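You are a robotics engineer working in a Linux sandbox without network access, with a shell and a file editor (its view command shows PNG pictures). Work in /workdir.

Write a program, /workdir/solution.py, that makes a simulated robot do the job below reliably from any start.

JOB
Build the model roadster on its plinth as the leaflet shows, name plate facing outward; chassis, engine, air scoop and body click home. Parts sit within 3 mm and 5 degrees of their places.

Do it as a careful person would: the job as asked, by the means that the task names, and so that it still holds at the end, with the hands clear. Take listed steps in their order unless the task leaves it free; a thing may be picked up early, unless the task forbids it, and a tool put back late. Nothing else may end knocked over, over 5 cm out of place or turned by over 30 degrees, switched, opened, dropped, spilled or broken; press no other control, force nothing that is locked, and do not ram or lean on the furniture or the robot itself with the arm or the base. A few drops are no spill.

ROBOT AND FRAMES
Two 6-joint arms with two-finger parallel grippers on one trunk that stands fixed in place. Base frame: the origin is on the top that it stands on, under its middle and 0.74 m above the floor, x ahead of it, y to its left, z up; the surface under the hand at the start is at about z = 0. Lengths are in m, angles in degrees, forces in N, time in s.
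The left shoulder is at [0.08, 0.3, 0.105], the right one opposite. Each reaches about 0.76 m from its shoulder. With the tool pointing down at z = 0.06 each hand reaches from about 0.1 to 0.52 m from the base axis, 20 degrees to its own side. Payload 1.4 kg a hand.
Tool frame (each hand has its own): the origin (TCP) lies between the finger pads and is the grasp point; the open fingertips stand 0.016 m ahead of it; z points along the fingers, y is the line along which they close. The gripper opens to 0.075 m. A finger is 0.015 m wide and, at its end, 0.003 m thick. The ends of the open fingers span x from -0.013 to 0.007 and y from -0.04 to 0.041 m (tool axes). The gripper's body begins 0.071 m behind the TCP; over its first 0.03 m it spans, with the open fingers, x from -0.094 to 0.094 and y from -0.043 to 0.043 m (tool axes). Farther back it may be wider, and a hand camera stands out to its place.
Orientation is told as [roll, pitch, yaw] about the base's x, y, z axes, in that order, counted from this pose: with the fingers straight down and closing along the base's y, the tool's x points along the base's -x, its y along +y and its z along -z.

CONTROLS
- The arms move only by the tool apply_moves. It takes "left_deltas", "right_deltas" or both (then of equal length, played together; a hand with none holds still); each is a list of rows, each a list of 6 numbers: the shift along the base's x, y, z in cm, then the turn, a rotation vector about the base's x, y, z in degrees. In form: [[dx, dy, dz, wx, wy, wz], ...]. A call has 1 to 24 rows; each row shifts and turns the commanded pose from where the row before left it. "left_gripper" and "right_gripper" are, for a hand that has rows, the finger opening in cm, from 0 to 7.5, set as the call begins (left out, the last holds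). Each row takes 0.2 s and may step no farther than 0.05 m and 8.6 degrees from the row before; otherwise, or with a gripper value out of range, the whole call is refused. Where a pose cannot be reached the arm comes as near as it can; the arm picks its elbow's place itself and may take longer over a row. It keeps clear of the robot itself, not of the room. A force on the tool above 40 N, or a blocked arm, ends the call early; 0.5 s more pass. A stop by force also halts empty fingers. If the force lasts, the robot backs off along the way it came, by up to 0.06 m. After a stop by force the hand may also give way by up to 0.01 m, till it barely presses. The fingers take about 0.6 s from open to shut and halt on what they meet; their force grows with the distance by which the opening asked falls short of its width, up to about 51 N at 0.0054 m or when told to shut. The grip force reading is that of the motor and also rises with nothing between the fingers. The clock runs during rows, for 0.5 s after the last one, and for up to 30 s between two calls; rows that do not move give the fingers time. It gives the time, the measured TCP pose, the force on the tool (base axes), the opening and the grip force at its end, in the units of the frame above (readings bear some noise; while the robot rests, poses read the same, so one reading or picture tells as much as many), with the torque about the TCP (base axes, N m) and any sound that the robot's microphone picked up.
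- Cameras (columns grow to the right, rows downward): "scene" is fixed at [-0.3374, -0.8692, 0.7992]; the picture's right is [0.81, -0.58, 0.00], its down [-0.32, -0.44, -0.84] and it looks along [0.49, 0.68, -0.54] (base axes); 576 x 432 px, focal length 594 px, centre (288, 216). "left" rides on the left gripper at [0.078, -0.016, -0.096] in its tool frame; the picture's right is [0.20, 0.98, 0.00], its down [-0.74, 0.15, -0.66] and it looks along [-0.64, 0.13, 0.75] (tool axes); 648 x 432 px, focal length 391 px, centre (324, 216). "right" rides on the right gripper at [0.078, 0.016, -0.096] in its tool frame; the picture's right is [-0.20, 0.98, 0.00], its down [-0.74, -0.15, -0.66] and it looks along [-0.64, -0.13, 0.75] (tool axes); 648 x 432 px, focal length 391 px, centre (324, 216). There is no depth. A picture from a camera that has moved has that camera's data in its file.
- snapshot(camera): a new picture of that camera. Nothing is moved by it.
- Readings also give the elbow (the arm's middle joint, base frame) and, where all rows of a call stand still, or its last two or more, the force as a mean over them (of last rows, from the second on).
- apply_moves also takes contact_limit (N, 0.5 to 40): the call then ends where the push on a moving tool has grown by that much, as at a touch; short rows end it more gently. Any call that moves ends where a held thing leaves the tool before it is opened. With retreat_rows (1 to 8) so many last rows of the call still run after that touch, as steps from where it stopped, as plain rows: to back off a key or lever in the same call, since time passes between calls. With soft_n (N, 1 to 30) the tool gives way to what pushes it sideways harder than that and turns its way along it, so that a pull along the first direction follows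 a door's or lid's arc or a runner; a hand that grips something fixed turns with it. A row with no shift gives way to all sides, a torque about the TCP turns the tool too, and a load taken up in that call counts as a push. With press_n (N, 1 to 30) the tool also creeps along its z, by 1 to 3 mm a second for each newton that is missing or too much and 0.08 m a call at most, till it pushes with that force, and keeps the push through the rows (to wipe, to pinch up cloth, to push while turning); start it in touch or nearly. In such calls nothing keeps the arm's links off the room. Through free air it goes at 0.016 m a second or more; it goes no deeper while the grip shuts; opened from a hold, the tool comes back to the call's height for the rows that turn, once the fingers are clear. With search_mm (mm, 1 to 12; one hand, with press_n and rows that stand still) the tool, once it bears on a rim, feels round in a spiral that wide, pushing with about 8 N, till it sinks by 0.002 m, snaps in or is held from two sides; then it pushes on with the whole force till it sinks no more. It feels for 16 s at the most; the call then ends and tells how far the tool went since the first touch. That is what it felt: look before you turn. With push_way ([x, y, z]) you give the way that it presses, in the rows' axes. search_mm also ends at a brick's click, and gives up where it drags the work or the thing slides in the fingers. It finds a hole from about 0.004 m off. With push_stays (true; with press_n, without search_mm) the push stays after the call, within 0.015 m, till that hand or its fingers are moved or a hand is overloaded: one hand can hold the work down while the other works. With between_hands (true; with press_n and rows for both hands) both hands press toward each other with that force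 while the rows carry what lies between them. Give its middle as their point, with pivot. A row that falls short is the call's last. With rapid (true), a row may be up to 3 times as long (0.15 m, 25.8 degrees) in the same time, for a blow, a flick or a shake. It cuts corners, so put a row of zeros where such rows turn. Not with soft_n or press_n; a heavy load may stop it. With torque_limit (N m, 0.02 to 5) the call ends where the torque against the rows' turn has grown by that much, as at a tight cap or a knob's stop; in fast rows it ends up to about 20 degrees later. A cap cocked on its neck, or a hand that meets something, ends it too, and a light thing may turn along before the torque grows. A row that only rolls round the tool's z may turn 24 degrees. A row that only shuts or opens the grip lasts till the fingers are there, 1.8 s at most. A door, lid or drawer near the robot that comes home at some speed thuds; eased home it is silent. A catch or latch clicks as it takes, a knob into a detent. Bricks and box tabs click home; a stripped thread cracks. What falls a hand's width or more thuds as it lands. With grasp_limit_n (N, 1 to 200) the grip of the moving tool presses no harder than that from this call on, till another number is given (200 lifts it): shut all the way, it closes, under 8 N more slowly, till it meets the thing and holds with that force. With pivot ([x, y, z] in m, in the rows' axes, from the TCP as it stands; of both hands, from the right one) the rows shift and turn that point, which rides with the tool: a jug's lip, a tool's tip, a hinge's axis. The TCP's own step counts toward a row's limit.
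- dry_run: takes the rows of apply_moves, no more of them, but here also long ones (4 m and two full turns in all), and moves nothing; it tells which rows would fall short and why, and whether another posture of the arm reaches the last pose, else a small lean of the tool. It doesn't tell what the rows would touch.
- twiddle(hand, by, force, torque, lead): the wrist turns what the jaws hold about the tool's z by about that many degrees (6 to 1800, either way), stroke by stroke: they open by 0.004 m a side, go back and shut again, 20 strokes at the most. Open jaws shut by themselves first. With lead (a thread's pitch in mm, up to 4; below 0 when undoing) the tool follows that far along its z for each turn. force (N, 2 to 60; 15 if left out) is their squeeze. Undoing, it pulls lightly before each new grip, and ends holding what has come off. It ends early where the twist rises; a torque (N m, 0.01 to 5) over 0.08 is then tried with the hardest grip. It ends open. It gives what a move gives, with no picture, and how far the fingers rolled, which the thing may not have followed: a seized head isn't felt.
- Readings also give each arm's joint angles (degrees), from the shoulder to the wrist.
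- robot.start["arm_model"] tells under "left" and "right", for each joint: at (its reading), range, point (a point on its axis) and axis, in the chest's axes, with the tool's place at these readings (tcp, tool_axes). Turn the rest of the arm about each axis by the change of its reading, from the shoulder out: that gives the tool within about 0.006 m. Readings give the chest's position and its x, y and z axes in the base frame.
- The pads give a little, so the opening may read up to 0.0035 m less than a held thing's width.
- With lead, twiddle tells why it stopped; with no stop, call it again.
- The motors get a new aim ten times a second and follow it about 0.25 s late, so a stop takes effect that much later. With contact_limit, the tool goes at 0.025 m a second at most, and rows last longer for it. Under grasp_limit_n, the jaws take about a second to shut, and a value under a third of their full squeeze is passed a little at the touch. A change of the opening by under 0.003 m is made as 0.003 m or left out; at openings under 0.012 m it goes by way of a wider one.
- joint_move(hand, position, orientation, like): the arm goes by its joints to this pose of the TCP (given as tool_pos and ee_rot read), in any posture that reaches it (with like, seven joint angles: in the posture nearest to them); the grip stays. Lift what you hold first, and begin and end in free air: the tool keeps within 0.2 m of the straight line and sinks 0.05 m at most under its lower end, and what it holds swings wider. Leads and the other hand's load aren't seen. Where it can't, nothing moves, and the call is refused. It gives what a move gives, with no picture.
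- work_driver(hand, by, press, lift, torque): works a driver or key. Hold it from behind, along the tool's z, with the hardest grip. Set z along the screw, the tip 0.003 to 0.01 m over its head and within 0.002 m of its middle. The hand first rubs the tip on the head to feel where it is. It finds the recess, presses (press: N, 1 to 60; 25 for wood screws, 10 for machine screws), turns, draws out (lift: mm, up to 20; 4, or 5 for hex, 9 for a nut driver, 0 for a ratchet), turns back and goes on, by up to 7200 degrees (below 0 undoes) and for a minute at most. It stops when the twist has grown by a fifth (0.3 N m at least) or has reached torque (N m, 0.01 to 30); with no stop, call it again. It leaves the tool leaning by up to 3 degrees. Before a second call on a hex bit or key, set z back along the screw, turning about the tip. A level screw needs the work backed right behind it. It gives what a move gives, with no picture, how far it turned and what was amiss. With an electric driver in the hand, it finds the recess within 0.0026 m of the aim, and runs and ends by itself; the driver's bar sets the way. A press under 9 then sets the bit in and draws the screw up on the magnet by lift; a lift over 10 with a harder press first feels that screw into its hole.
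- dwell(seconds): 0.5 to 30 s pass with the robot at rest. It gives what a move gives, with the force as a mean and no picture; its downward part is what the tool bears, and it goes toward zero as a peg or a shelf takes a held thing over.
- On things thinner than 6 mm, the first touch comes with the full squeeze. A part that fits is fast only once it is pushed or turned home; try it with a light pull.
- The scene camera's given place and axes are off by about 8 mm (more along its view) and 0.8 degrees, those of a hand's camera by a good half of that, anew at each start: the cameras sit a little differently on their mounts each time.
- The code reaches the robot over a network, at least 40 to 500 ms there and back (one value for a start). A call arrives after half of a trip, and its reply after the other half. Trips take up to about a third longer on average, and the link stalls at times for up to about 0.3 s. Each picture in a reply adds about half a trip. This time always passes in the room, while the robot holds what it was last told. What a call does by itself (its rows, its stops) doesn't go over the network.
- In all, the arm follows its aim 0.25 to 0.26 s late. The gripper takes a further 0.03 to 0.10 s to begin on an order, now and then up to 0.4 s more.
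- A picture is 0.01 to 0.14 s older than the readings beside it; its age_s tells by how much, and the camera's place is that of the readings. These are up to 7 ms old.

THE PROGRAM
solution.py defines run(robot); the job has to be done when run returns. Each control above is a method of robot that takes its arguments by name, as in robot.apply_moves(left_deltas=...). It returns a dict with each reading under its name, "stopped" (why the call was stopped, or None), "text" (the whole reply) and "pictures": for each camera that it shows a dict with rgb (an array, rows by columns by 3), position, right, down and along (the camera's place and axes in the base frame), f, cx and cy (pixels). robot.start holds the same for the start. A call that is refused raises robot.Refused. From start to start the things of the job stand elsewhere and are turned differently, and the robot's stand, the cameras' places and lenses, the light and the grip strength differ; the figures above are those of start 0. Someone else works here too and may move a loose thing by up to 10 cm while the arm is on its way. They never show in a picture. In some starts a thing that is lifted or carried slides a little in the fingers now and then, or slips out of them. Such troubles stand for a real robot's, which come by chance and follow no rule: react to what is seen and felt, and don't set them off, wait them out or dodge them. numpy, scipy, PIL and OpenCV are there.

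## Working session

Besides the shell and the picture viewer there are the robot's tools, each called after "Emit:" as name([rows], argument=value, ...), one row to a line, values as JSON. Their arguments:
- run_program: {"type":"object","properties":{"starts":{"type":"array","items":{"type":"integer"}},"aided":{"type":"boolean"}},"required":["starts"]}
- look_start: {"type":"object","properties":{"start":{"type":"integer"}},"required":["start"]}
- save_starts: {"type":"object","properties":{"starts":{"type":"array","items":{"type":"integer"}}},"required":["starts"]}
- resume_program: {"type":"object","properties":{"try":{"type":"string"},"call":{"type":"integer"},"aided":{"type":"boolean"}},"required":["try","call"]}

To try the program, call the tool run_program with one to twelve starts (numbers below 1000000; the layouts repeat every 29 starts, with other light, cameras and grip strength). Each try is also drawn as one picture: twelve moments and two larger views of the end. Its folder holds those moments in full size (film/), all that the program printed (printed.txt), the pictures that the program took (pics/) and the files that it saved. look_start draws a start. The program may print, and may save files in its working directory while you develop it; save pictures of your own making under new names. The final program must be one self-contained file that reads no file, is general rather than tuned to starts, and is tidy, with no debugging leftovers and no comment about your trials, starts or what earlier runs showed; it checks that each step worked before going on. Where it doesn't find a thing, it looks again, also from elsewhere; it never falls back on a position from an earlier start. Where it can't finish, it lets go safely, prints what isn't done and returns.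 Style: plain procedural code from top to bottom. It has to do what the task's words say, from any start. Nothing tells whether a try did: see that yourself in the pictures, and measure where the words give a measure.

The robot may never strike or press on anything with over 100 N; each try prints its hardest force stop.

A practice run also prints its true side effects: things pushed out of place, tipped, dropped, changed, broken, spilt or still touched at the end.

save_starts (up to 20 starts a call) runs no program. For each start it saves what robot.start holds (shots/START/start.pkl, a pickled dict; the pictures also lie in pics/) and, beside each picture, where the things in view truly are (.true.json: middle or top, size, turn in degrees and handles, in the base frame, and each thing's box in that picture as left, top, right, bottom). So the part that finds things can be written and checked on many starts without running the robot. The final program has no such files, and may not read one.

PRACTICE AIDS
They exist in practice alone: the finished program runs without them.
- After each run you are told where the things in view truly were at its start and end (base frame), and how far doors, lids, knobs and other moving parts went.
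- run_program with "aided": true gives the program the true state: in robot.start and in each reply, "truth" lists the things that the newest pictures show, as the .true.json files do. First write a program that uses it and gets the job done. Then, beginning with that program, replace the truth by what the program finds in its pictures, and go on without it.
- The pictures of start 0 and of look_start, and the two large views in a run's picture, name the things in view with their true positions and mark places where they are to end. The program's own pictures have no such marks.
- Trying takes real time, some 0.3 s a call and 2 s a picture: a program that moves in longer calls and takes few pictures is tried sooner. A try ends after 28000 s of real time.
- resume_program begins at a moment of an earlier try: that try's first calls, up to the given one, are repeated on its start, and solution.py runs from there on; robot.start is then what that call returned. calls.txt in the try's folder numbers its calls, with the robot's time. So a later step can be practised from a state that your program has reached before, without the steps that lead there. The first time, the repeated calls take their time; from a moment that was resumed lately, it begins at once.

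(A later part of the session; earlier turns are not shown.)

Emit:
run_program(starts=[174,175,176,178,179,180,183,190,192,193,194,196])

```text
start 174: the program ran to its end; ended at 1329 s after 636 calls; force stops 0; side effects: none; picture: runs/041_start174/film.png
truly, at the start (base frame, m): model plinth middle [0.239, 0.018, 0.019], turned -114.0 degrees; thin-tyred axle middle [0.39, 0.371, 0.022], turned 114.0 degrees; fat-tyred axle middle [0.258, 0.206, 0.025], turned -101.0 degrees; model radiator middle [0.402, 0.144, 0.015], turned -93.0 degrees; bucket seat middle [0.39, 0.035, 0.016], turned -85.0 degrees; bucket seat middle [0.353, -0.25, 0.022], turned 96.0 degrees; spare wheel middle [0.317, -0.322, 0.015], turned -86.0 degrees; model windscreen middle [0.382, -0.197, 0.02], turned -176.0 degrees; name plate middle [0.388, -0.302, 0.019], turned -86.0 degrees; model chassis middle [0.226, 0.349, 0.019], turned 58.0 degrees; model engine middle [0.422, 0.233, 0.017], turned 173.0 degrees; air scoop middle [0.381, 0.289, 0.014], turned -132.0 degrees; roadster body middle [0.224, -0.238, 0.023], turned -169.0 degrees; chassis parts board middle [0.33, 0.29, 0.005], turned -90.0 degrees; coach parts board middle [0.308, -0.257, 0.008], turned -86.0 degrees; flannel middle [0.276, 0.55, 0.016], its own corners [[0.392, 0.6, 0.001], [0.328, 0.517, 0.001], [0.198, 0.481, 0.001], [0.202, 0.631, 0.001]], 33% lying open
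truly, at the end (base frame, m): model plinth middle [0.239, 0.018, 0.019], turned -114.0 degrees; thin-tyred axle middle [0.218, -0.046, 0.03], turned 66.0 degrees; fat-tyred axle middle [0.269, 0.067, 0.033], turned -114.0 degrees; model radiator middle [0.212, -0.059, 0.057], turned -115.0 degrees; bucket seat middle [0.268, 0.037, 0.063], turned -114.0 degrees; bucket seat middle [0.247, 0.047, 0.063], turned -114.0 degrees; spare wheel middle [0.272, 0.072, 0.073], turned -112.0 degrees; model windscreen middle [0.243, 0.01, 0.073], turned 65.0 degrees; name plate middle [0.186, 0.043, 0.027], turned -114.0 degrees; model chassis middle [0.244, 0.011, 0.041], turned -114.0 degrees; model engine middle [0.224, -0.032, 0.053], turned -115.0 degrees; air scoop middle [0.225, -0.031, 0.067], turned -114.0 degrees; roadster body middle [0.258, 0.042, 0.059], turned -114.0 degrees; flannel middle [0.276, 0.55, 0.016], its own corners [[0.392, 0.6, 0.001], [0.328, 0.517, 0.001], [0.198, 0.481, 0.001], [0.202, 0.631, 0.001]], 33% lying open; chassis parts board middle [0.33, 0.29, 0.005], turned -90.0 degrees; coach parts board middle [0.308, -0.257, 0.008], turned -86.0 degrees
The roadster is built.

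start 175: the program ran to its end; ended at 2901 s after 1230 calls; force stops 0; side effects: none; picture: runs/041_start175/film.png
truly, at the start (base frame, m): model plinth middle [0.222, 0.106, 0.019], turned -88.0 degrees; thin-tyred axle middle [0.246, 0.438, 0.022], turned -2.0 degrees; fat-tyred axle middle [0.241, 0.314, 0.025], turned -2.0 degrees; model radiator middle [0.337, 0.308, 0.021], turned 160.0 degrees; bucket seat middle [0.247, -0.047, 0.022], turned -79.0 degrees; bucket seat middle [0.373, -0.18, 0.014], turned 153.0 degrees; spare wheel middle [0.241, -0.206, 0.015], turned -90.0 degrees; model windscreen middle [0.313, -0.086, 0.02], turned -180.0 degrees; name plate middle [0.314, -0.191, 0.019], turned -90.0 degrees; model chassis middle [0.148, 0.432, 0.019], turned -90.0 degrees; model engine middle [0.319, 0.445, 0.017], turned -92.0 degrees; air scoop middle [0.335, 0.366, 0.014], turned 57.0 degrees; roadster body middle [0.13, -0.133, 0.023], turned 28.0 degrees; chassis parts board middle [0.238, 0.375, 0.005], turned -92.0 degrees; roadster leaflet middle [0.475, 0.122, 0.133], turned -90.0 degrees; coach parts board middle [0.235, -0.141, 0.008], turned -90.0 degrees
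truly, at the end (base frame, m): model plinth middle [0.222, 0.106, 0.019], turned -88.0 degrees; thin-tyred axle middle [0.232, 0.041, 0.03], turned -88.0 degrees; fat-tyred axle middle [0.228, 0.165, 0.033], turned -88.0 degrees; model radiator middle [0.232, 0.025, 0.057], turned -89.0 degrees; bucket seat middle [0.24, 0.136, 0.063], turned -91.0 degrees; bucket seat middle [0.217, 0.136, 0.063], turned -88.0 degrees; spare wheel middle [0.228, 0.17, 0.073], turned -56.0 degrees; model windscreen middle [0.23, 0.101, 0.073], turned -89.0 degrees; name plate middle [0.229, -0.167, 0.008], turned -149.0 degrees; model chassis middle [0.23, 0.102, 0.041], turned -88.0 degrees; model engine middle [0.231, 0.055, 0.053], turned -89.0 degrees; air scoop middle [0.231, 0.056, 0.067], turned -88.0 degrees; roadster body middle [0.229, 0.136, 0.059], turned -88.0 degrees; chassis parts board middle [0.238, 0.375, 0.005], turned -92.0 degrees; flannel middle [0.176, 0.65, 0.016], its own corners [[0.292, 0.7, 0.001], [0.228, 0.617, 0.001], [0.098, 0.581, 0.001], [0.102, 0.731, 0.001]], 33% lying open; orange t-shirt middle [-0.035, -0.616, 0.026], its own corners (two of the hem, then the upper outer ends) [[-0.124, -0.569, 0.002], [-0.007, -0.687, 0.002], [0.012, -0.665, 0.016], [-0.057, -0.542, 0.001]], the middle of its top edge [0.073, -0.68, 0.008], 20% lying open
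Not done: name plate

start 176: the program ran to its end; ended at 1632 s after 757 calls; force stops 0; side effects: none; picture: runs/041_start176/film.png
truly, at the start (base frame, m): model plinth middle [0.253, 0.077, 0.019], turned 24.0 degrees; thin-tyred axle middle [0.336, 0.404, 0.022], turned 0.0 degrees; fat-tyred axle middle [0.383, 0.259, 0.025], turned -176.0 degrees; model radiator middle [0.448, 0.213, 0.015], turned -179.0 degrees; bucket seat middle [0.235, -0.055, 0.014], turned -47.0 degrees; bucket seat middle [0.31, -0.143, 0.022], turned -41.0 degrees; spare wheel middle [0.297, -0.249, 0.015], turned -80.0 degrees; model windscreen middle [0.347, -0.117, 0.02], turned -170.0 degrees; name plate middle [0.366, -0.221, 0.019], turned -80.0 degrees; model chassis middle [0.222, 0.337, 0.019], turned -69.0 degrees; model engine middle [0.425, 0.427, 0.017], turned 158.0 degrees; air scoop middle [0.388, 0.357, 0.014], turned 42.0 degrees; roadster body middle [0.229, -0.244, 0.023], turned -86.0 degrees; chassis parts board middle [0.33, 0.34, 0.005], turned -90.0 degrees; coach parts board middle [0.281, -0.186, 0.008], turned -80.0 degrees; roadster leaflet middle [0.569, 0.088, 0.133], turned -91.0 degrees
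truly, at the end (base frame, m): model plinth middle [0.252, 0.078, 0.019], turned 23.0 degrees; thin-tyred axle middle [0.309, 0.111, 0.03], turned 23.0 degrees; fat-tyred axle middle [0.197, 0.061, 0.033], turned 23.0 degrees; model radiator middle [0.324, 0.117, 0.057], turned 24.0 degrees; bucket seat middle [0.227, 0.062, 0.063], turned 23.0 degrees; bucket seat middle [0.218, 0.083, 0.063], turned 24.0 degrees; spare wheel middle [0.192, 0.059, 0.073], turned -26.0 degrees; model windscreen middle [0.254, 0.087, 0.073], turned -156.0 degrees; name plate middle [0.275, 0.024, 0.027], turned 24.0 degrees; model chassis middle [0.253, 0.086, 0.041], turned 24.0 degrees; model engine middle [0.297, 0.105, 0.053], turned 25.0 degrees; air scoop middle [0.295, 0.105, 0.067], turned 24.0 degrees; roadster body middle [0.222, 0.072, 0.059], turned 24.0 degrees; flannel middle [0.276, 0.6, 0.016], its own corners [[0.392, 0.65, 0.001], [0.328, 0.567, 0.001], [0.198, 0.531, 0.001], [0.202, 0.681, 0.001]], 33% lying open; chassis parts board middle [0.332, 0.339, 0.005], turned -90.0 degrees; orange t-shirt middle [0.065, -0.666, 0.026], its own corners (two of the hem, then the upper outer ends) [[-0.024, -0.619, 0.002], [0.093, -0.737, 0.002], [0.112, -0.715, 0.016], [0.043, -0.592, 0.001]], the middle of its top edge [0.173, -0.73, 0.008], 20% lying open
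The roadster is built.

start 178: the program ran to its end; ended at 1991 s after 868 calls; force stops 0; side effects: none; picture: runs/041_start178/film.png
truly, at the start (base frame, m): model plinth middle [0.338, 0.054, 0.019], turned -169.0 degrees; thin-tyred axle middle [0.386, 0.404, 0.022], turned 0.0 degrees; fat-tyred axle middle [0.384, 0.28, 0.025], turned 0.0 degrees; model radiator middle [0.305, 0.204, 0.009], turned 90.0 degrees; bucket seat middle [0.409, -0.184, 0.022], turned -11.0 degrees; spare wheel middle [0.38, -0.277, 0.015], turned -83.0 degrees; model windscreen middle [0.437, -0.149, 0.02], turned -173.0 degrees; name plate middle [0.45, -0.254, 0.019], turned -83.0 degrees; model chassis middle [0.268, 0.369, 0.018], turned 71.0 degrees; model engine middle [0.45, 0.248, 0.017], turned 114.0 degrees; air scoop middle [0.453, 0.361, 0.014], turned 14.0 degrees; roadster body middle [0.267, -0.236, 0.023], turned -107.0 degrees; chassis parts board middle [0.38, 0.34, 0.005], turned -90.0 degrees; coach parts board middle [0.367, -0.213, 0.008], turned -83.0 degrees; roadster leaflet middle [0.619, 0.082, 0.133], turned -90.0 degrees; flannel middle [0.326, 0.6, 0.016], its own corners [[0.442, 0.65, 0.001], [0.378, 0.567, 0.001], [0.248, 0.531, 0.001], [0.252, 0.681, 0.001]], 33% lying open
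truly, at the end (base frame, m): model plinth middle [0.337, 0.054, 0.019], turned -169.0 degrees; thin-tyred axle middle [0.274, 0.033, 0.03], turned 11.0 degrees; fat-tyred axle middle [0.397, 0.059, 0.033], turned -169.0 degrees; model radiator middle [0.259, 0.031, 0.057], turned -169.0 degrees; bucket seat middle [0.37, 0.042, 0.063], turned -170.0 degrees; bucket seat middle [0.366, 0.064, 0.063], turned -168.0 degrees; spare wheel middle [0.401, 0.059, 0.073], turned -151.0 degrees; model windscreen middle [0.334, 0.046, 0.073], turned -168.0 degrees; name plate middle [0.326, 0.112, 0.027], turned -169.0 degrees; model chassis middle [0.335, 0.046, 0.041], turned -169.0 degrees; model engine middle [0.288, 0.037, 0.053], turned -168.0 degrees; air scoop middle [0.29, 0.037, 0.067], turned -168.0 degrees; roadster body middle [0.368, 0.053, 0.059], turned -169.0 degrees; flannel middle [0.326, 0.6, 0.016], its own corners [[0.442, 0.65, 0.001], [0.378, 0.567, 0.001], [0.248, 0.531, 0.001], [0.252, 0.681, 0.001]], 33% lying open; chassis parts board middle [0.381, 0.341, 0.005], turned -90.0 degrees; orange t-shirt middle [0.115, -0.666, 0.026], its own corners (two of the hem, then the upper outer ends) [[0.026, -0.619, 0.002], [0.143, -0.737, 0.002], [0.162, -0.715, 0.016], [0.093, -0.592, 0.001]], the middle of its top edge [0.223, -0.73, 0.008], 20% lying open
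The roadster is built.

start 179: the program ran to its end; ended at 1295 s after 672 calls; force stops 0; side effects: none; picture: runs/041_start179/film.png
truly, at the start (base frame, m): model plinth middle [0.274, 0.076, 0.019], turned -89.0 degrees; thin-tyred axle middle [0.336, 0.404, 0.022], turned 0.0 degrees; fat-tyred axle middle [0.314, 0.278, 0.026], turned -147.0 degrees; model radiator middle [0.289, 0.407, 0.021], turned -170.0 degrees; bucket seat middle [0.35, -0.069, 0.02], turned -76.0 degrees; bucket seat middle [0.449, -0.099, 0.02], turned -33.0 degrees; model windscreen middle [0.408, -0.135, 0.02], turned -180.0 degrees; name plate middle [0.408, -0.24, 0.019], turned -90.0 degrees; model chassis middle [0.211, 0.327, 0.017], turned 81.0 degrees; model engine middle [0.452, 0.396, 0.015], turned 17.0 degrees; air scoop middle [0.408, 0.34, 0.014], turned -90.0 degrees; roadster body middle [0.227, -0.115, 0.023], turned -4.0 degrees; chassis parts board middle [0.33, 0.34, 0.005], turned -90.0 degrees; coach parts board middle [0.33, -0.19, 0.008], turned -90.0 degrees; roadster leaflet middle [0.57, 0.07, 0.133], turned -90.0 degrees; flannel middle [0.276, 0.6, 0.016], its own corners [[0.392, 0.65, 0.001], [0.328, 0.567, 0.001], [0.198, 0.531, 0.001], [0.202, 0.681, 0.001]], 33% lying open
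truly, at the end (base frame, m): model plinth middle [0.274, 0.076, 0.019], turned -89.0 degrees; thin-tyred axle middle [0.283, 0.011, 0.03], turned -89.0 degrees; fat-tyred axle middle [0.282, 0.134, 0.033], turned -89.0 degrees; model radiator middle [0.284, -0.005, 0.057], turned -89.0 degrees; bucket seat middle [0.292, 0.106, 0.063], turned -89.0 degrees; bucket seat middle [0.27, 0.105, 0.063], turned -89.0 degrees; spare wheel middle [0.28, 0.139, 0.073], turned -107.0 degrees; model windscreen middle [0.282, 0.071, 0.073], turned 91.0 degrees; name plate middle [0.216, 0.074, 0.027], turned -89.0 degrees; model chassis middle [0.282, 0.072, 0.041], turned -89.0 degrees; model engine middle [0.283, 0.025, 0.053], turned -88.0 degrees; air scoop middle [0.283, 0.026, 0.067], turned -89.0 degrees; roadster body middle [0.281, 0.106, 0.059], turned -89.0 degrees; flannel middle [0.276, 0.6, 0.015], its own corners [[0.392, 0.65, 0.001], [0.328, 0.567, 0.001], [0.196, 0.529, 0.003], [0.202, 0.681, 0.001]], 33% lying open; chassis parts board middle [0.328, 0.34, 0.005], turned -90.0 degrees; orange t-shirt middle [0.065, -0.666, 0.026], its own corners (two of the hem, then the upper outer ends) [[-0.024, -0.619, 0.002], [0.093, -0.737, 0.002], [0.112, -0.715, 0.016], [0.043, -0.592, 0.001]], the middle of its top edge [0.173, -0.73, 0.008], 20% lying open
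The roadster is built.

start 180: the program ran to its end; ended at 1404 s after 681 calls; force stops 0; side effects: none; picture: runs/041_start180/film.png
truly, at the start (base frame, m): model plinth middle [0.371, 0.062, 0.019], turned 16.0 degrees; thin-tyred axle middle [0.387, 0.407, 0.022], turned -1.0 degrees; fat-tyred axle middle [0.384, 0.283, 0.025], turned -1.0 degrees; model radiator middle [0.391, 0.199, 0.015], turned -85.0 degrees; bucket seat middle [0.415, -0.079, 0.022], turned 98.0 degrees; bucket seat middle [0.409, -0.19, 0.022], turned 25.0 degrees; spare wheel middle [0.387, -0.26, 0.015], turned -85.0 degrees; model windscreen middle [0.45, -0.134, 0.02], turned -175.0 degrees; name plate middle [0.459, -0.239, 0.019], turned -85.0 degrees; model chassis middle [0.28, 0.288, 0.019], turned 118.0 degrees; model engine middle [0.489, 0.399, 0.017], turned -173.0 degrees; air scoop middle [0.486, 0.244, 0.014], turned 137.0 degrees; roadster body middle [0.289, -0.141, 0.023], turned -143.0 degrees; chassis parts board middle [0.38, 0.343, 0.005], turned -91.0 degrees; coach parts board middle [0.377, -0.195, 0.008], turned -85.0 degrees; roadster leaflet middle [0.613, 0.047, 0.133], turned -90.0 degrees
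truly, at the end (base frame, m): model plinth middle [0.371, 0.062, 0.019], turned 16.0 degrees; thin-tyred axle middle [0.433, 0.087, 0.03], turned 16.0 degrees; fat-tyred axle middle [0.313, 0.052, 0.033], turned -164.0 degrees; model radiator middle [0.447, 0.092, 0.057], turned 16.0 degrees; bucket seat middle [0.337, 0.072, 0.063], turned 15.0 degrees; bucket seat middle [0.344, 0.05, 0.063], turned 16.0 degrees; spare wheel middle [0.308, 0.052, 0.073], turned -8.0 degrees; model windscreen middle [0.374, 0.071, 0.073], turned -164.0 degrees; name plate middle [0.387, 0.006, 0.027], turned 16.0 degrees; model chassis middle [0.373, 0.07, 0.041], turned 16.0 degrees; model engine middle [0.418, 0.084, 0.053], turned 16.0 degrees; air scoop middle [0.417, 0.083, 0.067], turned 16.0 degrees; roadster body middle [0.34, 0.061, 0.059], turned 16.0 degrees; flannel middle [0.325, 0.599, 0.015], its own corners [[0.442, 0.65, 0.001], [0.378, 0.567, 0.001], [0.243, 0.522, 0.001], [0.252, 0.681, 0.001]], 34% lying open; chassis parts board middle [0.38, 0.343, 0.005], turned -91.0 degrees; orange t-shirt middle [0.115, -0.666, 0.026], its own corners (two of the hem, then the upper outer ends) [[0.026, -0.619, 0.002], [0.143, -0.737, 0.002], [0.162, -0.715, 0.016], [0.093, -0.592, 0.001]], the middle of its top edge [0.223, -0.73, 0.008], 20% lying open
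The roadster is built.

start 183: the program ran to its end; ended at 1415 s after 652 calls; force stops 0; side effects: none; picture: runs/041_start183/film.png
truly, at the start (base frame, m): model plinth middle [0.365, 0.007, 0.019], turned 166.0 degrees; thin-tyred axle middle [0.386, 0.304, 0.022], turned 0.0 degrees; fat-tyred axle middle [0.384, 0.18, 0.025], turned 0.0 degrees; model radiator middle [0.475, 0.152, 0.021], turned -74.0 degrees; bucket seat middle [0.408, -0.175, 0.019], turned 11.0 degrees; bucket seat middle [0.495, -0.224, 0.022], turned 129.0 degrees; spare wheel middle [0.395, -0.365, 0.015], turned -92.0 degrees; model windscreen middle [0.472, -0.247, 0.02], turned 178.0 degrees; name plate middle [0.469, -0.352, 0.019], turned -92.0 degrees; model chassis middle [0.265, 0.304, 0.018], turned -141.0 degrees; model engine middle [0.482, 0.33, 0.017], turned -5.0 degrees; air scoop middle [0.302, 0.167, 0.014], turned 142.0 degrees; roadster body middle [0.297, -0.27, 0.023], turned -179.0 degrees; coach parts board middle [0.393, -0.3, 0.008], turned -92.0 degrees; chassis parts board middle [0.38, 0.24, 0.005], turned -90.0 degrees; flannel middle [0.326, 0.5, 0.016], its own corners [[0.442, 0.55, 0.001], [0.378, 0.467, 0.001], [0.248, 0.431, 0.001], [0.252, 0.581, 0.001]], 33% lying open
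truly, at the end (base frame, m): model plinth middle [0.366, 0.008, 0.019], turned 166.0 degrees; thin-tyred axle middle [0.3, 0.017, 0.03], turned -14.0 degrees; fat-tyred axle middle [0.419, -0.014, 0.033], turned 166.0 degrees; model radiator middle [0.285, 0.02, 0.057], turned 166.0 degrees; bucket seat middle [0.389, -0.018, 0.063], turned 166.0 degrees; bucket seat middle [0.396, 0.004, 0.063], turned 166.0 degrees; spare wheel middle [0.425, -0.015, 0.073], turned -105.0 degrees; model windscreen middle [0.358, 0.002, 0.073], turned -14.0 degrees; name plate middle [0.379, 0.064, 0.027], turned 166.0 degrees; model chassis middle [0.36, 0.001, 0.041], turned 166.0 degrees; model engine middle [0.314, 0.013, 0.053], turned 165.0 degrees; air scoop middle [0.315, 0.012, 0.067], turned 166.0 degrees; roadster body middle [0.393, -0.007, 0.059], turned 166.0 degrees; flannel middle [0.326, 0.5, 0.016], its own corners [[0.442, 0.55, 0.001], [0.378, 0.467, 0.001], [0.248, 0.431, 0.001], [0.252, 0.581, 0.001]], 33% lying open; coach parts board middle [0.392, -0.299, 0.008], turned -92.0 degrees; chassis parts board middle [0.379, 0.241, 0.005], turned -90.0 degrees
The roadster is built.

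start 190: the program ran to its end; ended at 1867 s after 944 calls; force stops 0; side effects: none; picture: runs/041_start190/film.png
truly, at the start (base frame, m): model plinth middle [0.317, -0.054, 0.019], turned 1.0 degrees; thin-tyred axle middle [0.386, 0.254, 0.022], turned 0.0 degrees; fat-tyred axle middle [0.384, 0.13, 0.025], turned 0.0 degrees; model radiator middle [0.458, 0.115, 0.021], turned 180.0 degrees; bucket seat middle [0.415, -0.23, 0.022], turned -116.0 degrees; bucket seat middle [0.473, -0.45, 0.019], turned -84.0 degrees; spare wheel middle [0.393, -0.397, 0.015], turned -86.0 degrees; model windscreen middle [0.457, -0.273, 0.02], turned -176.0 degrees; name plate middle [0.465, -0.377, 0.019], turned -86.0 degrees; model chassis middle [0.273, 0.161, 0.019], turned 131.0 degrees; model engine middle [0.478, 0.246, 0.017], turned -128.0 degrees; air scoop middle [0.276, 0.048, 0.008], turned -114.0 degrees; roadster body middle [0.263, -0.236, 0.021], turned -29.0 degrees; coach parts board middle [0.383, -0.333, 0.008], turned -86.0 degrees; chassis parts board middle [0.38, 0.19, 0.005], turned -90.0 degrees; flannel middle [0.326, 0.45, 0.016], its own corners [[0.442, 0.5, 0.001], [0.378, 0.417, 0.001], [0.248, 0.381, 0.001], [0.252, 0.531, 0.001]], 33% lying open
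truly, at the end (base frame, m): model plinth middle [0.317, -0.054, 0.019], turned 1.0 degrees; thin-tyred axle middle [0.383, -0.044, 0.03], turned -179.0 degrees; fat-tyred axle middle [0.26, -0.046, 0.033], turned 1.0 degrees; model radiator middle [0.398, -0.045, 0.057], turned 1.0 degrees; bucket seat middle [0.287, -0.035, 0.063], turned -2.0 degrees; bucket seat middle [0.287, -0.058, 0.063], turned 1.0 degrees; spare wheel middle [0.254, -0.047, 0.073], turned -161.0 degrees; model windscreen middle [0.322, -0.046, 0.073], turned 1.0 degrees; name plate middle [0.318, -0.112, 0.027], turned 1.0 degrees; model chassis middle [0.321, -0.046, 0.041], turned 1.0 degrees; model engine middle [0.368, -0.045, 0.053], turned 1.0 degrees; air scoop middle [0.367, -0.045, 0.067], turned 2.0 degrees; roadster body middle [0.287, -0.047, 0.059], turned 1.0 degrees; flannel middle [0.326, 0.45, 0.016], its own corners [[0.442, 0.5, 0.001], [0.378, 0.417, 0.001], [0.248, 0.381, 0.001], [0.252, 0.531, 0.001]], 33% lying open; coach parts board middle [0.384, -0.333, 0.008], turned -86.0 degrees; chassis parts board middle [0.379, 0.19, 0.005], turned -90.0 degrees
The roadster is built.

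start 192: the program ran to its end; ended at 1579 s after 804 calls; force stops 0; side effects: none; picture: runs/041_start192/film.png
truly, at the start (base frame, m): model plinth middle [0.364, 0.084, 0.019], turned -164.0 degrees; thin-tyred axle middle [0.386, 0.404, 0.022], turned 0.0 degrees; fat-tyred axle middle [0.384, 0.28, 0.025], turned 0.0 degrees; model radiator middle [0.511, 0.263, 0.006], turned 12.0 degrees; bucket seat middle [0.395, -0.098, 0.022], turned 26.0 degrees; bucket seat middle [0.473, -0.234, 0.022], turned 18.0 degrees; spare wheel middle [0.377, -0.276, 0.015], turned -78.0 degrees; model windscreen middle [0.424, -0.143, 0.02], turned -168.0 degrees; name plate middle [0.445, -0.246, 0.019], turned -78.0 degrees; model chassis middle [0.31, 0.336, 0.019], turned -90.0 degrees; model engine middle [0.495, 0.405, 0.016], turned -162.0 degrees; air scoop middle [0.262, 0.378, 0.008], turned 86.0 degrees; roadster body middle [0.291, -0.236, 0.023], turned -83.0 degrees; chassis parts board middle [0.38, 0.34, 0.005], turned -90.0 degrees; coach parts board middle [0.359, -0.213, 0.008], turned -78.0 degrees; flannel middle [0.326, 0.6, 0.016], its own corners [[0.442, 0.65, 0.001], [0.378, 0.567, 0.001], [0.248, 0.531, 0.001], [0.252, 0.681, 0.001]], 33% lying open
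truly, at the end (base frame, m): model plinth middle [0.364, 0.084, 0.019], turned -164.0 degrees; thin-tyred axle middle [0.302, 0.059, 0.03], turned 16.0 degrees; fat-tyred axle middle [0.421, 0.094, 0.033], turned -164.0 degrees; model radiator middle [0.288, 0.054, 0.057], turned -164.0 degrees; bucket seat middle [0.397, 0.074, 0.063], turned -164.0 degrees; bucket seat middle [0.391, 0.096, 0.063], turned -163.0 degrees; spare wheel middle [0.426, 0.094, 0.073], turned -120.0 degrees; model windscreen middle [0.361, 0.075, 0.073], turned -163.0 degrees; name plate middle [0.348, 0.141, 0.027], turned -164.0 degrees; model chassis middle [0.362, 0.076, 0.041], turned -164.0 degrees; model engine middle [0.317, 0.062, 0.053], turned -163.0 degrees; air scoop middle [0.318, 0.063, 0.067], turned -164.0 degrees; roadster body middle [0.395, 0.085, 0.059], turned -164.0 degrees; flannel middle [0.326, 0.6, 0.015], its own corners [[0.442, 0.65, 0.001], [0.378, 0.567, 0.001], [0.245, 0.521, 0.003], [0.252, 0.681, 0.001]], 34% lying open; chassis parts board middle [0.383, 0.34, 0.005], turned -90.0 degrees; orange t-shirt middle [0.115, -0.666, 0.026], its own corners (two of the hem, then the upper outer ends) [[0.026, -0.619, 0.002], [0.143, -0.737, 0.002], [0.162, -0.715, 0.016], [0.093, -0.592, 0.001]], the middle of its top edge [0.223, -0.73, 0.008], 20% lying open
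The roadster is built.

start 193: the program ran to its end; ended at 1313 s after 692 calls; force stops 0; side effects: none; picture: runs/041_start193/film.png
truly, at the start (base frame, m): model plinth middle [0.27, -0.09, 0.019], turned -25.0 degrees; fat-tyred axle middle [0.334, 0.13, 0.025], turned 0.0 degrees; model radiator middle [0.413, 0.141, 0.021], turned 2.0 degrees; bucket seat middle [0.371, -0.231, 0.022], turned 26.0 degrees; bucket seat middle [0.298, -0.333, 0.022], turned 172.0 degrees; spare wheel middle [0.335, -0.405, 0.015], turned -90.0 degrees; model windscreen middle [0.408, -0.285, 0.02], turned 180.0 degrees; name plate middle [0.408, -0.39, 0.019], turned -90.0 degrees; model chassis middle [0.214, 0.23, 0.018], turned -38.0 degrees; model engine middle [0.4, 0.224, 0.017], turned 86.0 degrees; air scoop middle [0.281, 0.046, 0.008], turned 23.0 degrees; roadster body middle [0.227, -0.271, 0.023], turned -90.0 degrees; coach parts board middle [0.33, -0.34, 0.008], turned -90.0 degrees; chassis parts board middle [0.33, 0.19, 0.005], turned -90.0 degrees; roadster leaflet middle [0.555, -0.14, 0.133], turned -90.0 degrees; flannel middle [0.276, 0.45, 0.016], its own corners [[0.392, 0.5, 0.001], [0.328, 0.417, 0.001], [0.198, 0.381, 0.001], [0.202, 0.531, 0.001]], 33% lying open
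truly, at the end (base frame, m): model plinth middle [0.27, -0.09, 0.019], turned -25.0 degrees; thin-tyred axle middle [0.333, -0.112, 0.03], turned 155.0 degrees; fat-tyred axle middle [0.22, -0.058, 0.033], turned -25.0 degrees; model radiator middle [0.347, -0.117, 0.057], turned -24.0 degrees; bucket seat middle [0.251, -0.06, 0.063], turned -27.0 degrees; bucket seat middle [0.241, -0.081, 0.063], turned -24.0 degrees; spare wheel middle [0.216, -0.056, 0.073], turned -24.0 degrees; model windscreen middle [0.278, -0.085, 0.073], turned 155.0 degrees; name plate middle [0.245, -0.142, 0.027], turned -25.0 degrees; model chassis middle [0.277, -0.084, 0.041], turned -25.0 degrees; model engine middle [0.32, -0.105, 0.053], turned -25.0 degrees; air scoop middle [0.318, -0.104, 0.067], turned -25.0 degrees; roadster body middle [0.246, -0.07, 0.059], turned -26.0 degrees; flannel middle [0.276, 0.45, 0.016], its own corners [[0.392, 0.5, 0.001], [0.328, 0.417, 0.001], [0.198, 0.381, 0.001], [0.202, 0.531, 0.001]], 33% lying open; coach parts board middle [0.33, -0.34, 0.008], turned -90.0 degrees; chassis parts board middle [0.33, 0.19, 0.005], turned -90.0 degrees
The roadster is built.

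start 194: the program ran to its end; ended at 1274 s after 589 calls; force stops 0; side effects: none; picture: runs/041_start194/film.png
truly, at the start (base frame, m): model plinth middle [0.299, 0.073, 0.019], turned -87.0 degrees; thin-tyred axle middle [0.336, 0.404, 0.022], turned 0.0 degrees; fat-tyred axle middle [0.334, 0.28, 0.025], turned 0.0 degrees; model radiator middle [0.422, 0.255, 0.021], turned 68.0 degrees; bucket seat middle [0.427, -0.314, 0.019], turned -69.0 degrees; spare wheel middle [0.335, -0.255, 0.015], turned -90.0 degrees; model windscreen middle [0.408, -0.135, 0.02], turned -180.0 degrees; name plate middle [0.408, -0.24, 0.019], turned -90.0 degrees; model chassis middle [0.26, 0.336, 0.019], turned -90.0 degrees; model engine middle [0.408, 0.414, 0.017], turned -90.0 degrees; air scoop middle [0.439, 0.198, 0.008], turned -25.0 degrees; roadster body middle [0.217, -0.131, 0.023], turned -50.0 degrees; chassis parts board middle [0.33, 0.34, 0.005], turned -90.0 degrees; coach parts board middle [0.33, -0.19, 0.008], turned -90.0 degrees; roadster leaflet middle [0.571, 0.059, 0.133], turned -91.0 degrees; flannel middle [0.276, 0.6, 0.016], its own corners [[0.392, 0.65, 0.001], [0.328, 0.567, 0.001], [0.198, 0.531, 0.001], [0.202, 0.681, 0.001]], 33% lying open
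truly, at the end (base frame, m): model plinth middle [0.299, 0.073, 0.019], turned -87.0 degrees; thin-tyred axle middle [0.309, 0.008, 0.03], turned 93.0 degrees; fat-tyred axle middle [0.304, 0.131, 0.033], turned 92.0 degrees; model radiator middle [0.31, -0.008, 0.057], turned -87.0 degrees; bucket seat middle [0.317, 0.103, 0.063], turned -88.0 degrees; bucket seat middle [0.294, 0.102, 0.063], turned -88.0 degrees; spare wheel middle [0.304, 0.136, 0.073], turned 74.0 degrees; model windscreen middle [0.307, 0.068, 0.073], turned 92.0 degrees; name plate middle [0.241, 0.071, 0.027], turned -88.0 degrees; model chassis middle [0.307, 0.069, 0.041], turned -87.0 degrees; model engine middle [0.309, 0.022, 0.053], turned -87.0 degrees; air scoop middle [0.309, 0.023, 0.067], turned -88.0 degrees; roadster body middle [0.305, 0.103, 0.059], turned -88.0 degrees; flannel middle [0.276, 0.6, 0.016], its own corners [[0.392, 0.65, 0.001], [0.328, 0.567, 0.001], [0.196, 0.529, 0.002], [0.202, 0.681, 0.001]], 33% lying open; chassis parts board middle [0.329, 0.34, 0.005], turned -90.0 degrees; orange t-shirt middle [0.065, -0.666, 0.026], its own corners (two of the hem, then the upper outer ends) [[-0.024, -0.619, 0.002], [0.093, -0.737, 0.002], [0.112, -0.715, 0.016], [0.043, -0.592, 0.001]], the middle of its top edge [0.173, -0.73, 0.008], 20% lying open
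The roadster is built.

start 196: the program ran to its end; ended at 2322 s after 1023 calls; force stops 0; side effects: none; picture: runs/041_start196/film.png
truly, at the start (base frame, m): model plinth middle [0.366, 0.079, 0.019], turned -98.0 degrees; thin-tyred axle middle [0.336, 0.404, 0.022], turned 0.0 degrees; fat-tyred axle middle [0.334, 0.28, 0.025], turned 0.0 degrees; model radiator middle [0.392, 0.372, 0.021], turned -87.0 degrees; bucket seat middle [0.345, -0.088, 0.022], turned -154.0 degrees; bucket seat middle [0.413, -0.33, 0.01], turned 0.0 degrees; spare wheel middle [0.335, -0.255, 0.015], turned -90.0 degrees; model windscreen middle [0.408, -0.135, 0.02], turned 180.0 degrees; name plate middle [0.408, -0.24, 0.019], turned -90.0 degrees; model chassis middle [0.26, 0.336, 0.019], turned -90.0 degrees; model engine middle [0.42, 0.29, 0.017], turned 45.0 degrees; air scoop middle [0.446, 0.233, 0.012], turned -116.0 degrees; roadster body middle [0.218, -0.159, 0.023], turned 52.0 degrees; chassis parts board middle [0.33, 0.34, 0.005], turned -90.0 degrees; coach parts board middle [0.33, -0.19, 0.008], turned -90.0 degrees; roadster leaflet middle [0.57, 0.07, 0.133], turned -90.0 degrees
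truly, at the end (base frame, m): model plinth middle [0.366, 0.079, 0.019], turned -98.0 degrees; thin-tyred axle middle [0.364, 0.012, 0.03], turned 82.0 degrees; fat-tyred axle middle [0.381, 0.136, 0.033], turned -98.0 degrees; model radiator middle [0.362, -0.003, 0.057], turned -98.0 degrees; bucket seat middle [0.389, 0.105, 0.063], turned -100.0 degrees; bucket seat middle [0.366, 0.109, 0.063], turned -98.0 degrees; spare wheel middle [0.382, 0.14, 0.073], turned 140.0 degrees; model windscreen middle [0.372, 0.073, 0.073], turned -98.0 degrees; name plate middle [0.308, 0.087, 0.027], turned -98.0 degrees; model chassis middle [0.372, 0.074, 0.041], turned -98.0 degrees; model engine middle [0.366, 0.027, 0.053], turned -98.0 degrees; air scoop middle [0.366, 0.028, 0.067], turned -98.0 degrees; roadster body middle [0.377, 0.108, 0.059], turned -98.0 degrees; flannel middle [0.276, 0.6, 0.015], its own corners [[0.392, 0.65, 0.001], [0.328, 0.567, 0.001], [0.195, 0.527, 0.004], [0.202, 0.681, 0.001]], 33% lying open; chassis parts board middle [0.333, 0.34, 0.005], turned -90.0 degrees; orange t-shirt middle [0.065, -0.666, 0.026], its own corners (two of the hem, then the upper outer ends) [[-0.024, -0.619, 0.002], [0.093, -0.737, 0.002], [0.112, -0.715, 0.016], [0.043, -0.592, 0.001]], the middle of its top edge [0.173, -0.73, 0.008], 20% lying open
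The roadster is built.
```

```bash
cd /workdir; md5sum solution.py dev/solution_041.py; ls runs/041_start175; cat runs/041_start175/printed.txt; ls runs/041_start175/pics | wc -l; tail -5 runs/041_start175/calls.txt; cat dev/ends2.py | head -60
```

```text
1f74fc38dabf33e3ea98eca8de06be02  solution.py
1f74fc38dabf33e3ea98eca8de06be02  dev/solution_041.py
calls.txt
film
film.png
pics
printed.txt
solution.py
Not done: name plate
502
1226 2889.9 s apply_moves
1227 2891.9 s apply_moves
1228 2893.5 s apply_moves
1229 2894.8 s apply_moves
1230 2900.5 s apply_moves
import numpy as np,sys
# plinth x y yaw | front | rear | chassis
D={160:(320,64,166,254,73,375,42,314,58),166:(345,-49,5,410,-36,286,-47,349,-41),155:(306,66,3.4,371,78,247,70,310,74),157:(316,32,174,249,33,372,19,311,25),159:(335,120,-175,270,106,394,118,332,113),
162:(221,99,170.6,154,102,277,83,216,92),169:(276,31,-90,284,-35,284,89,283,26),148:(379,-68,-94,381,-134,391,-10,386,-72),152:(306,68,147,246,98,350,30,299,64),153:(389,79,-176,324,67,448,77,386,72),156:(270,105,-173,206,90,328,104,267,97),158:(351,39,-172,286,23,411,39,348,31)}
for s,(px,py,a,*r) in D.items():
    a=np.radians(a);R=np.array([[np.cos(a),-np.sin(a)],[np.sin(a),np.cos(a)]]);L=(np.reshape(r,(-1,2))-(px,py))@R-(0,7.5)-[(66,0),(-58,0),(4,0)]
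    print(s,'front',L[0].round(1),'rear',L[1].round(1),'chassis',L[2].round(1))
```

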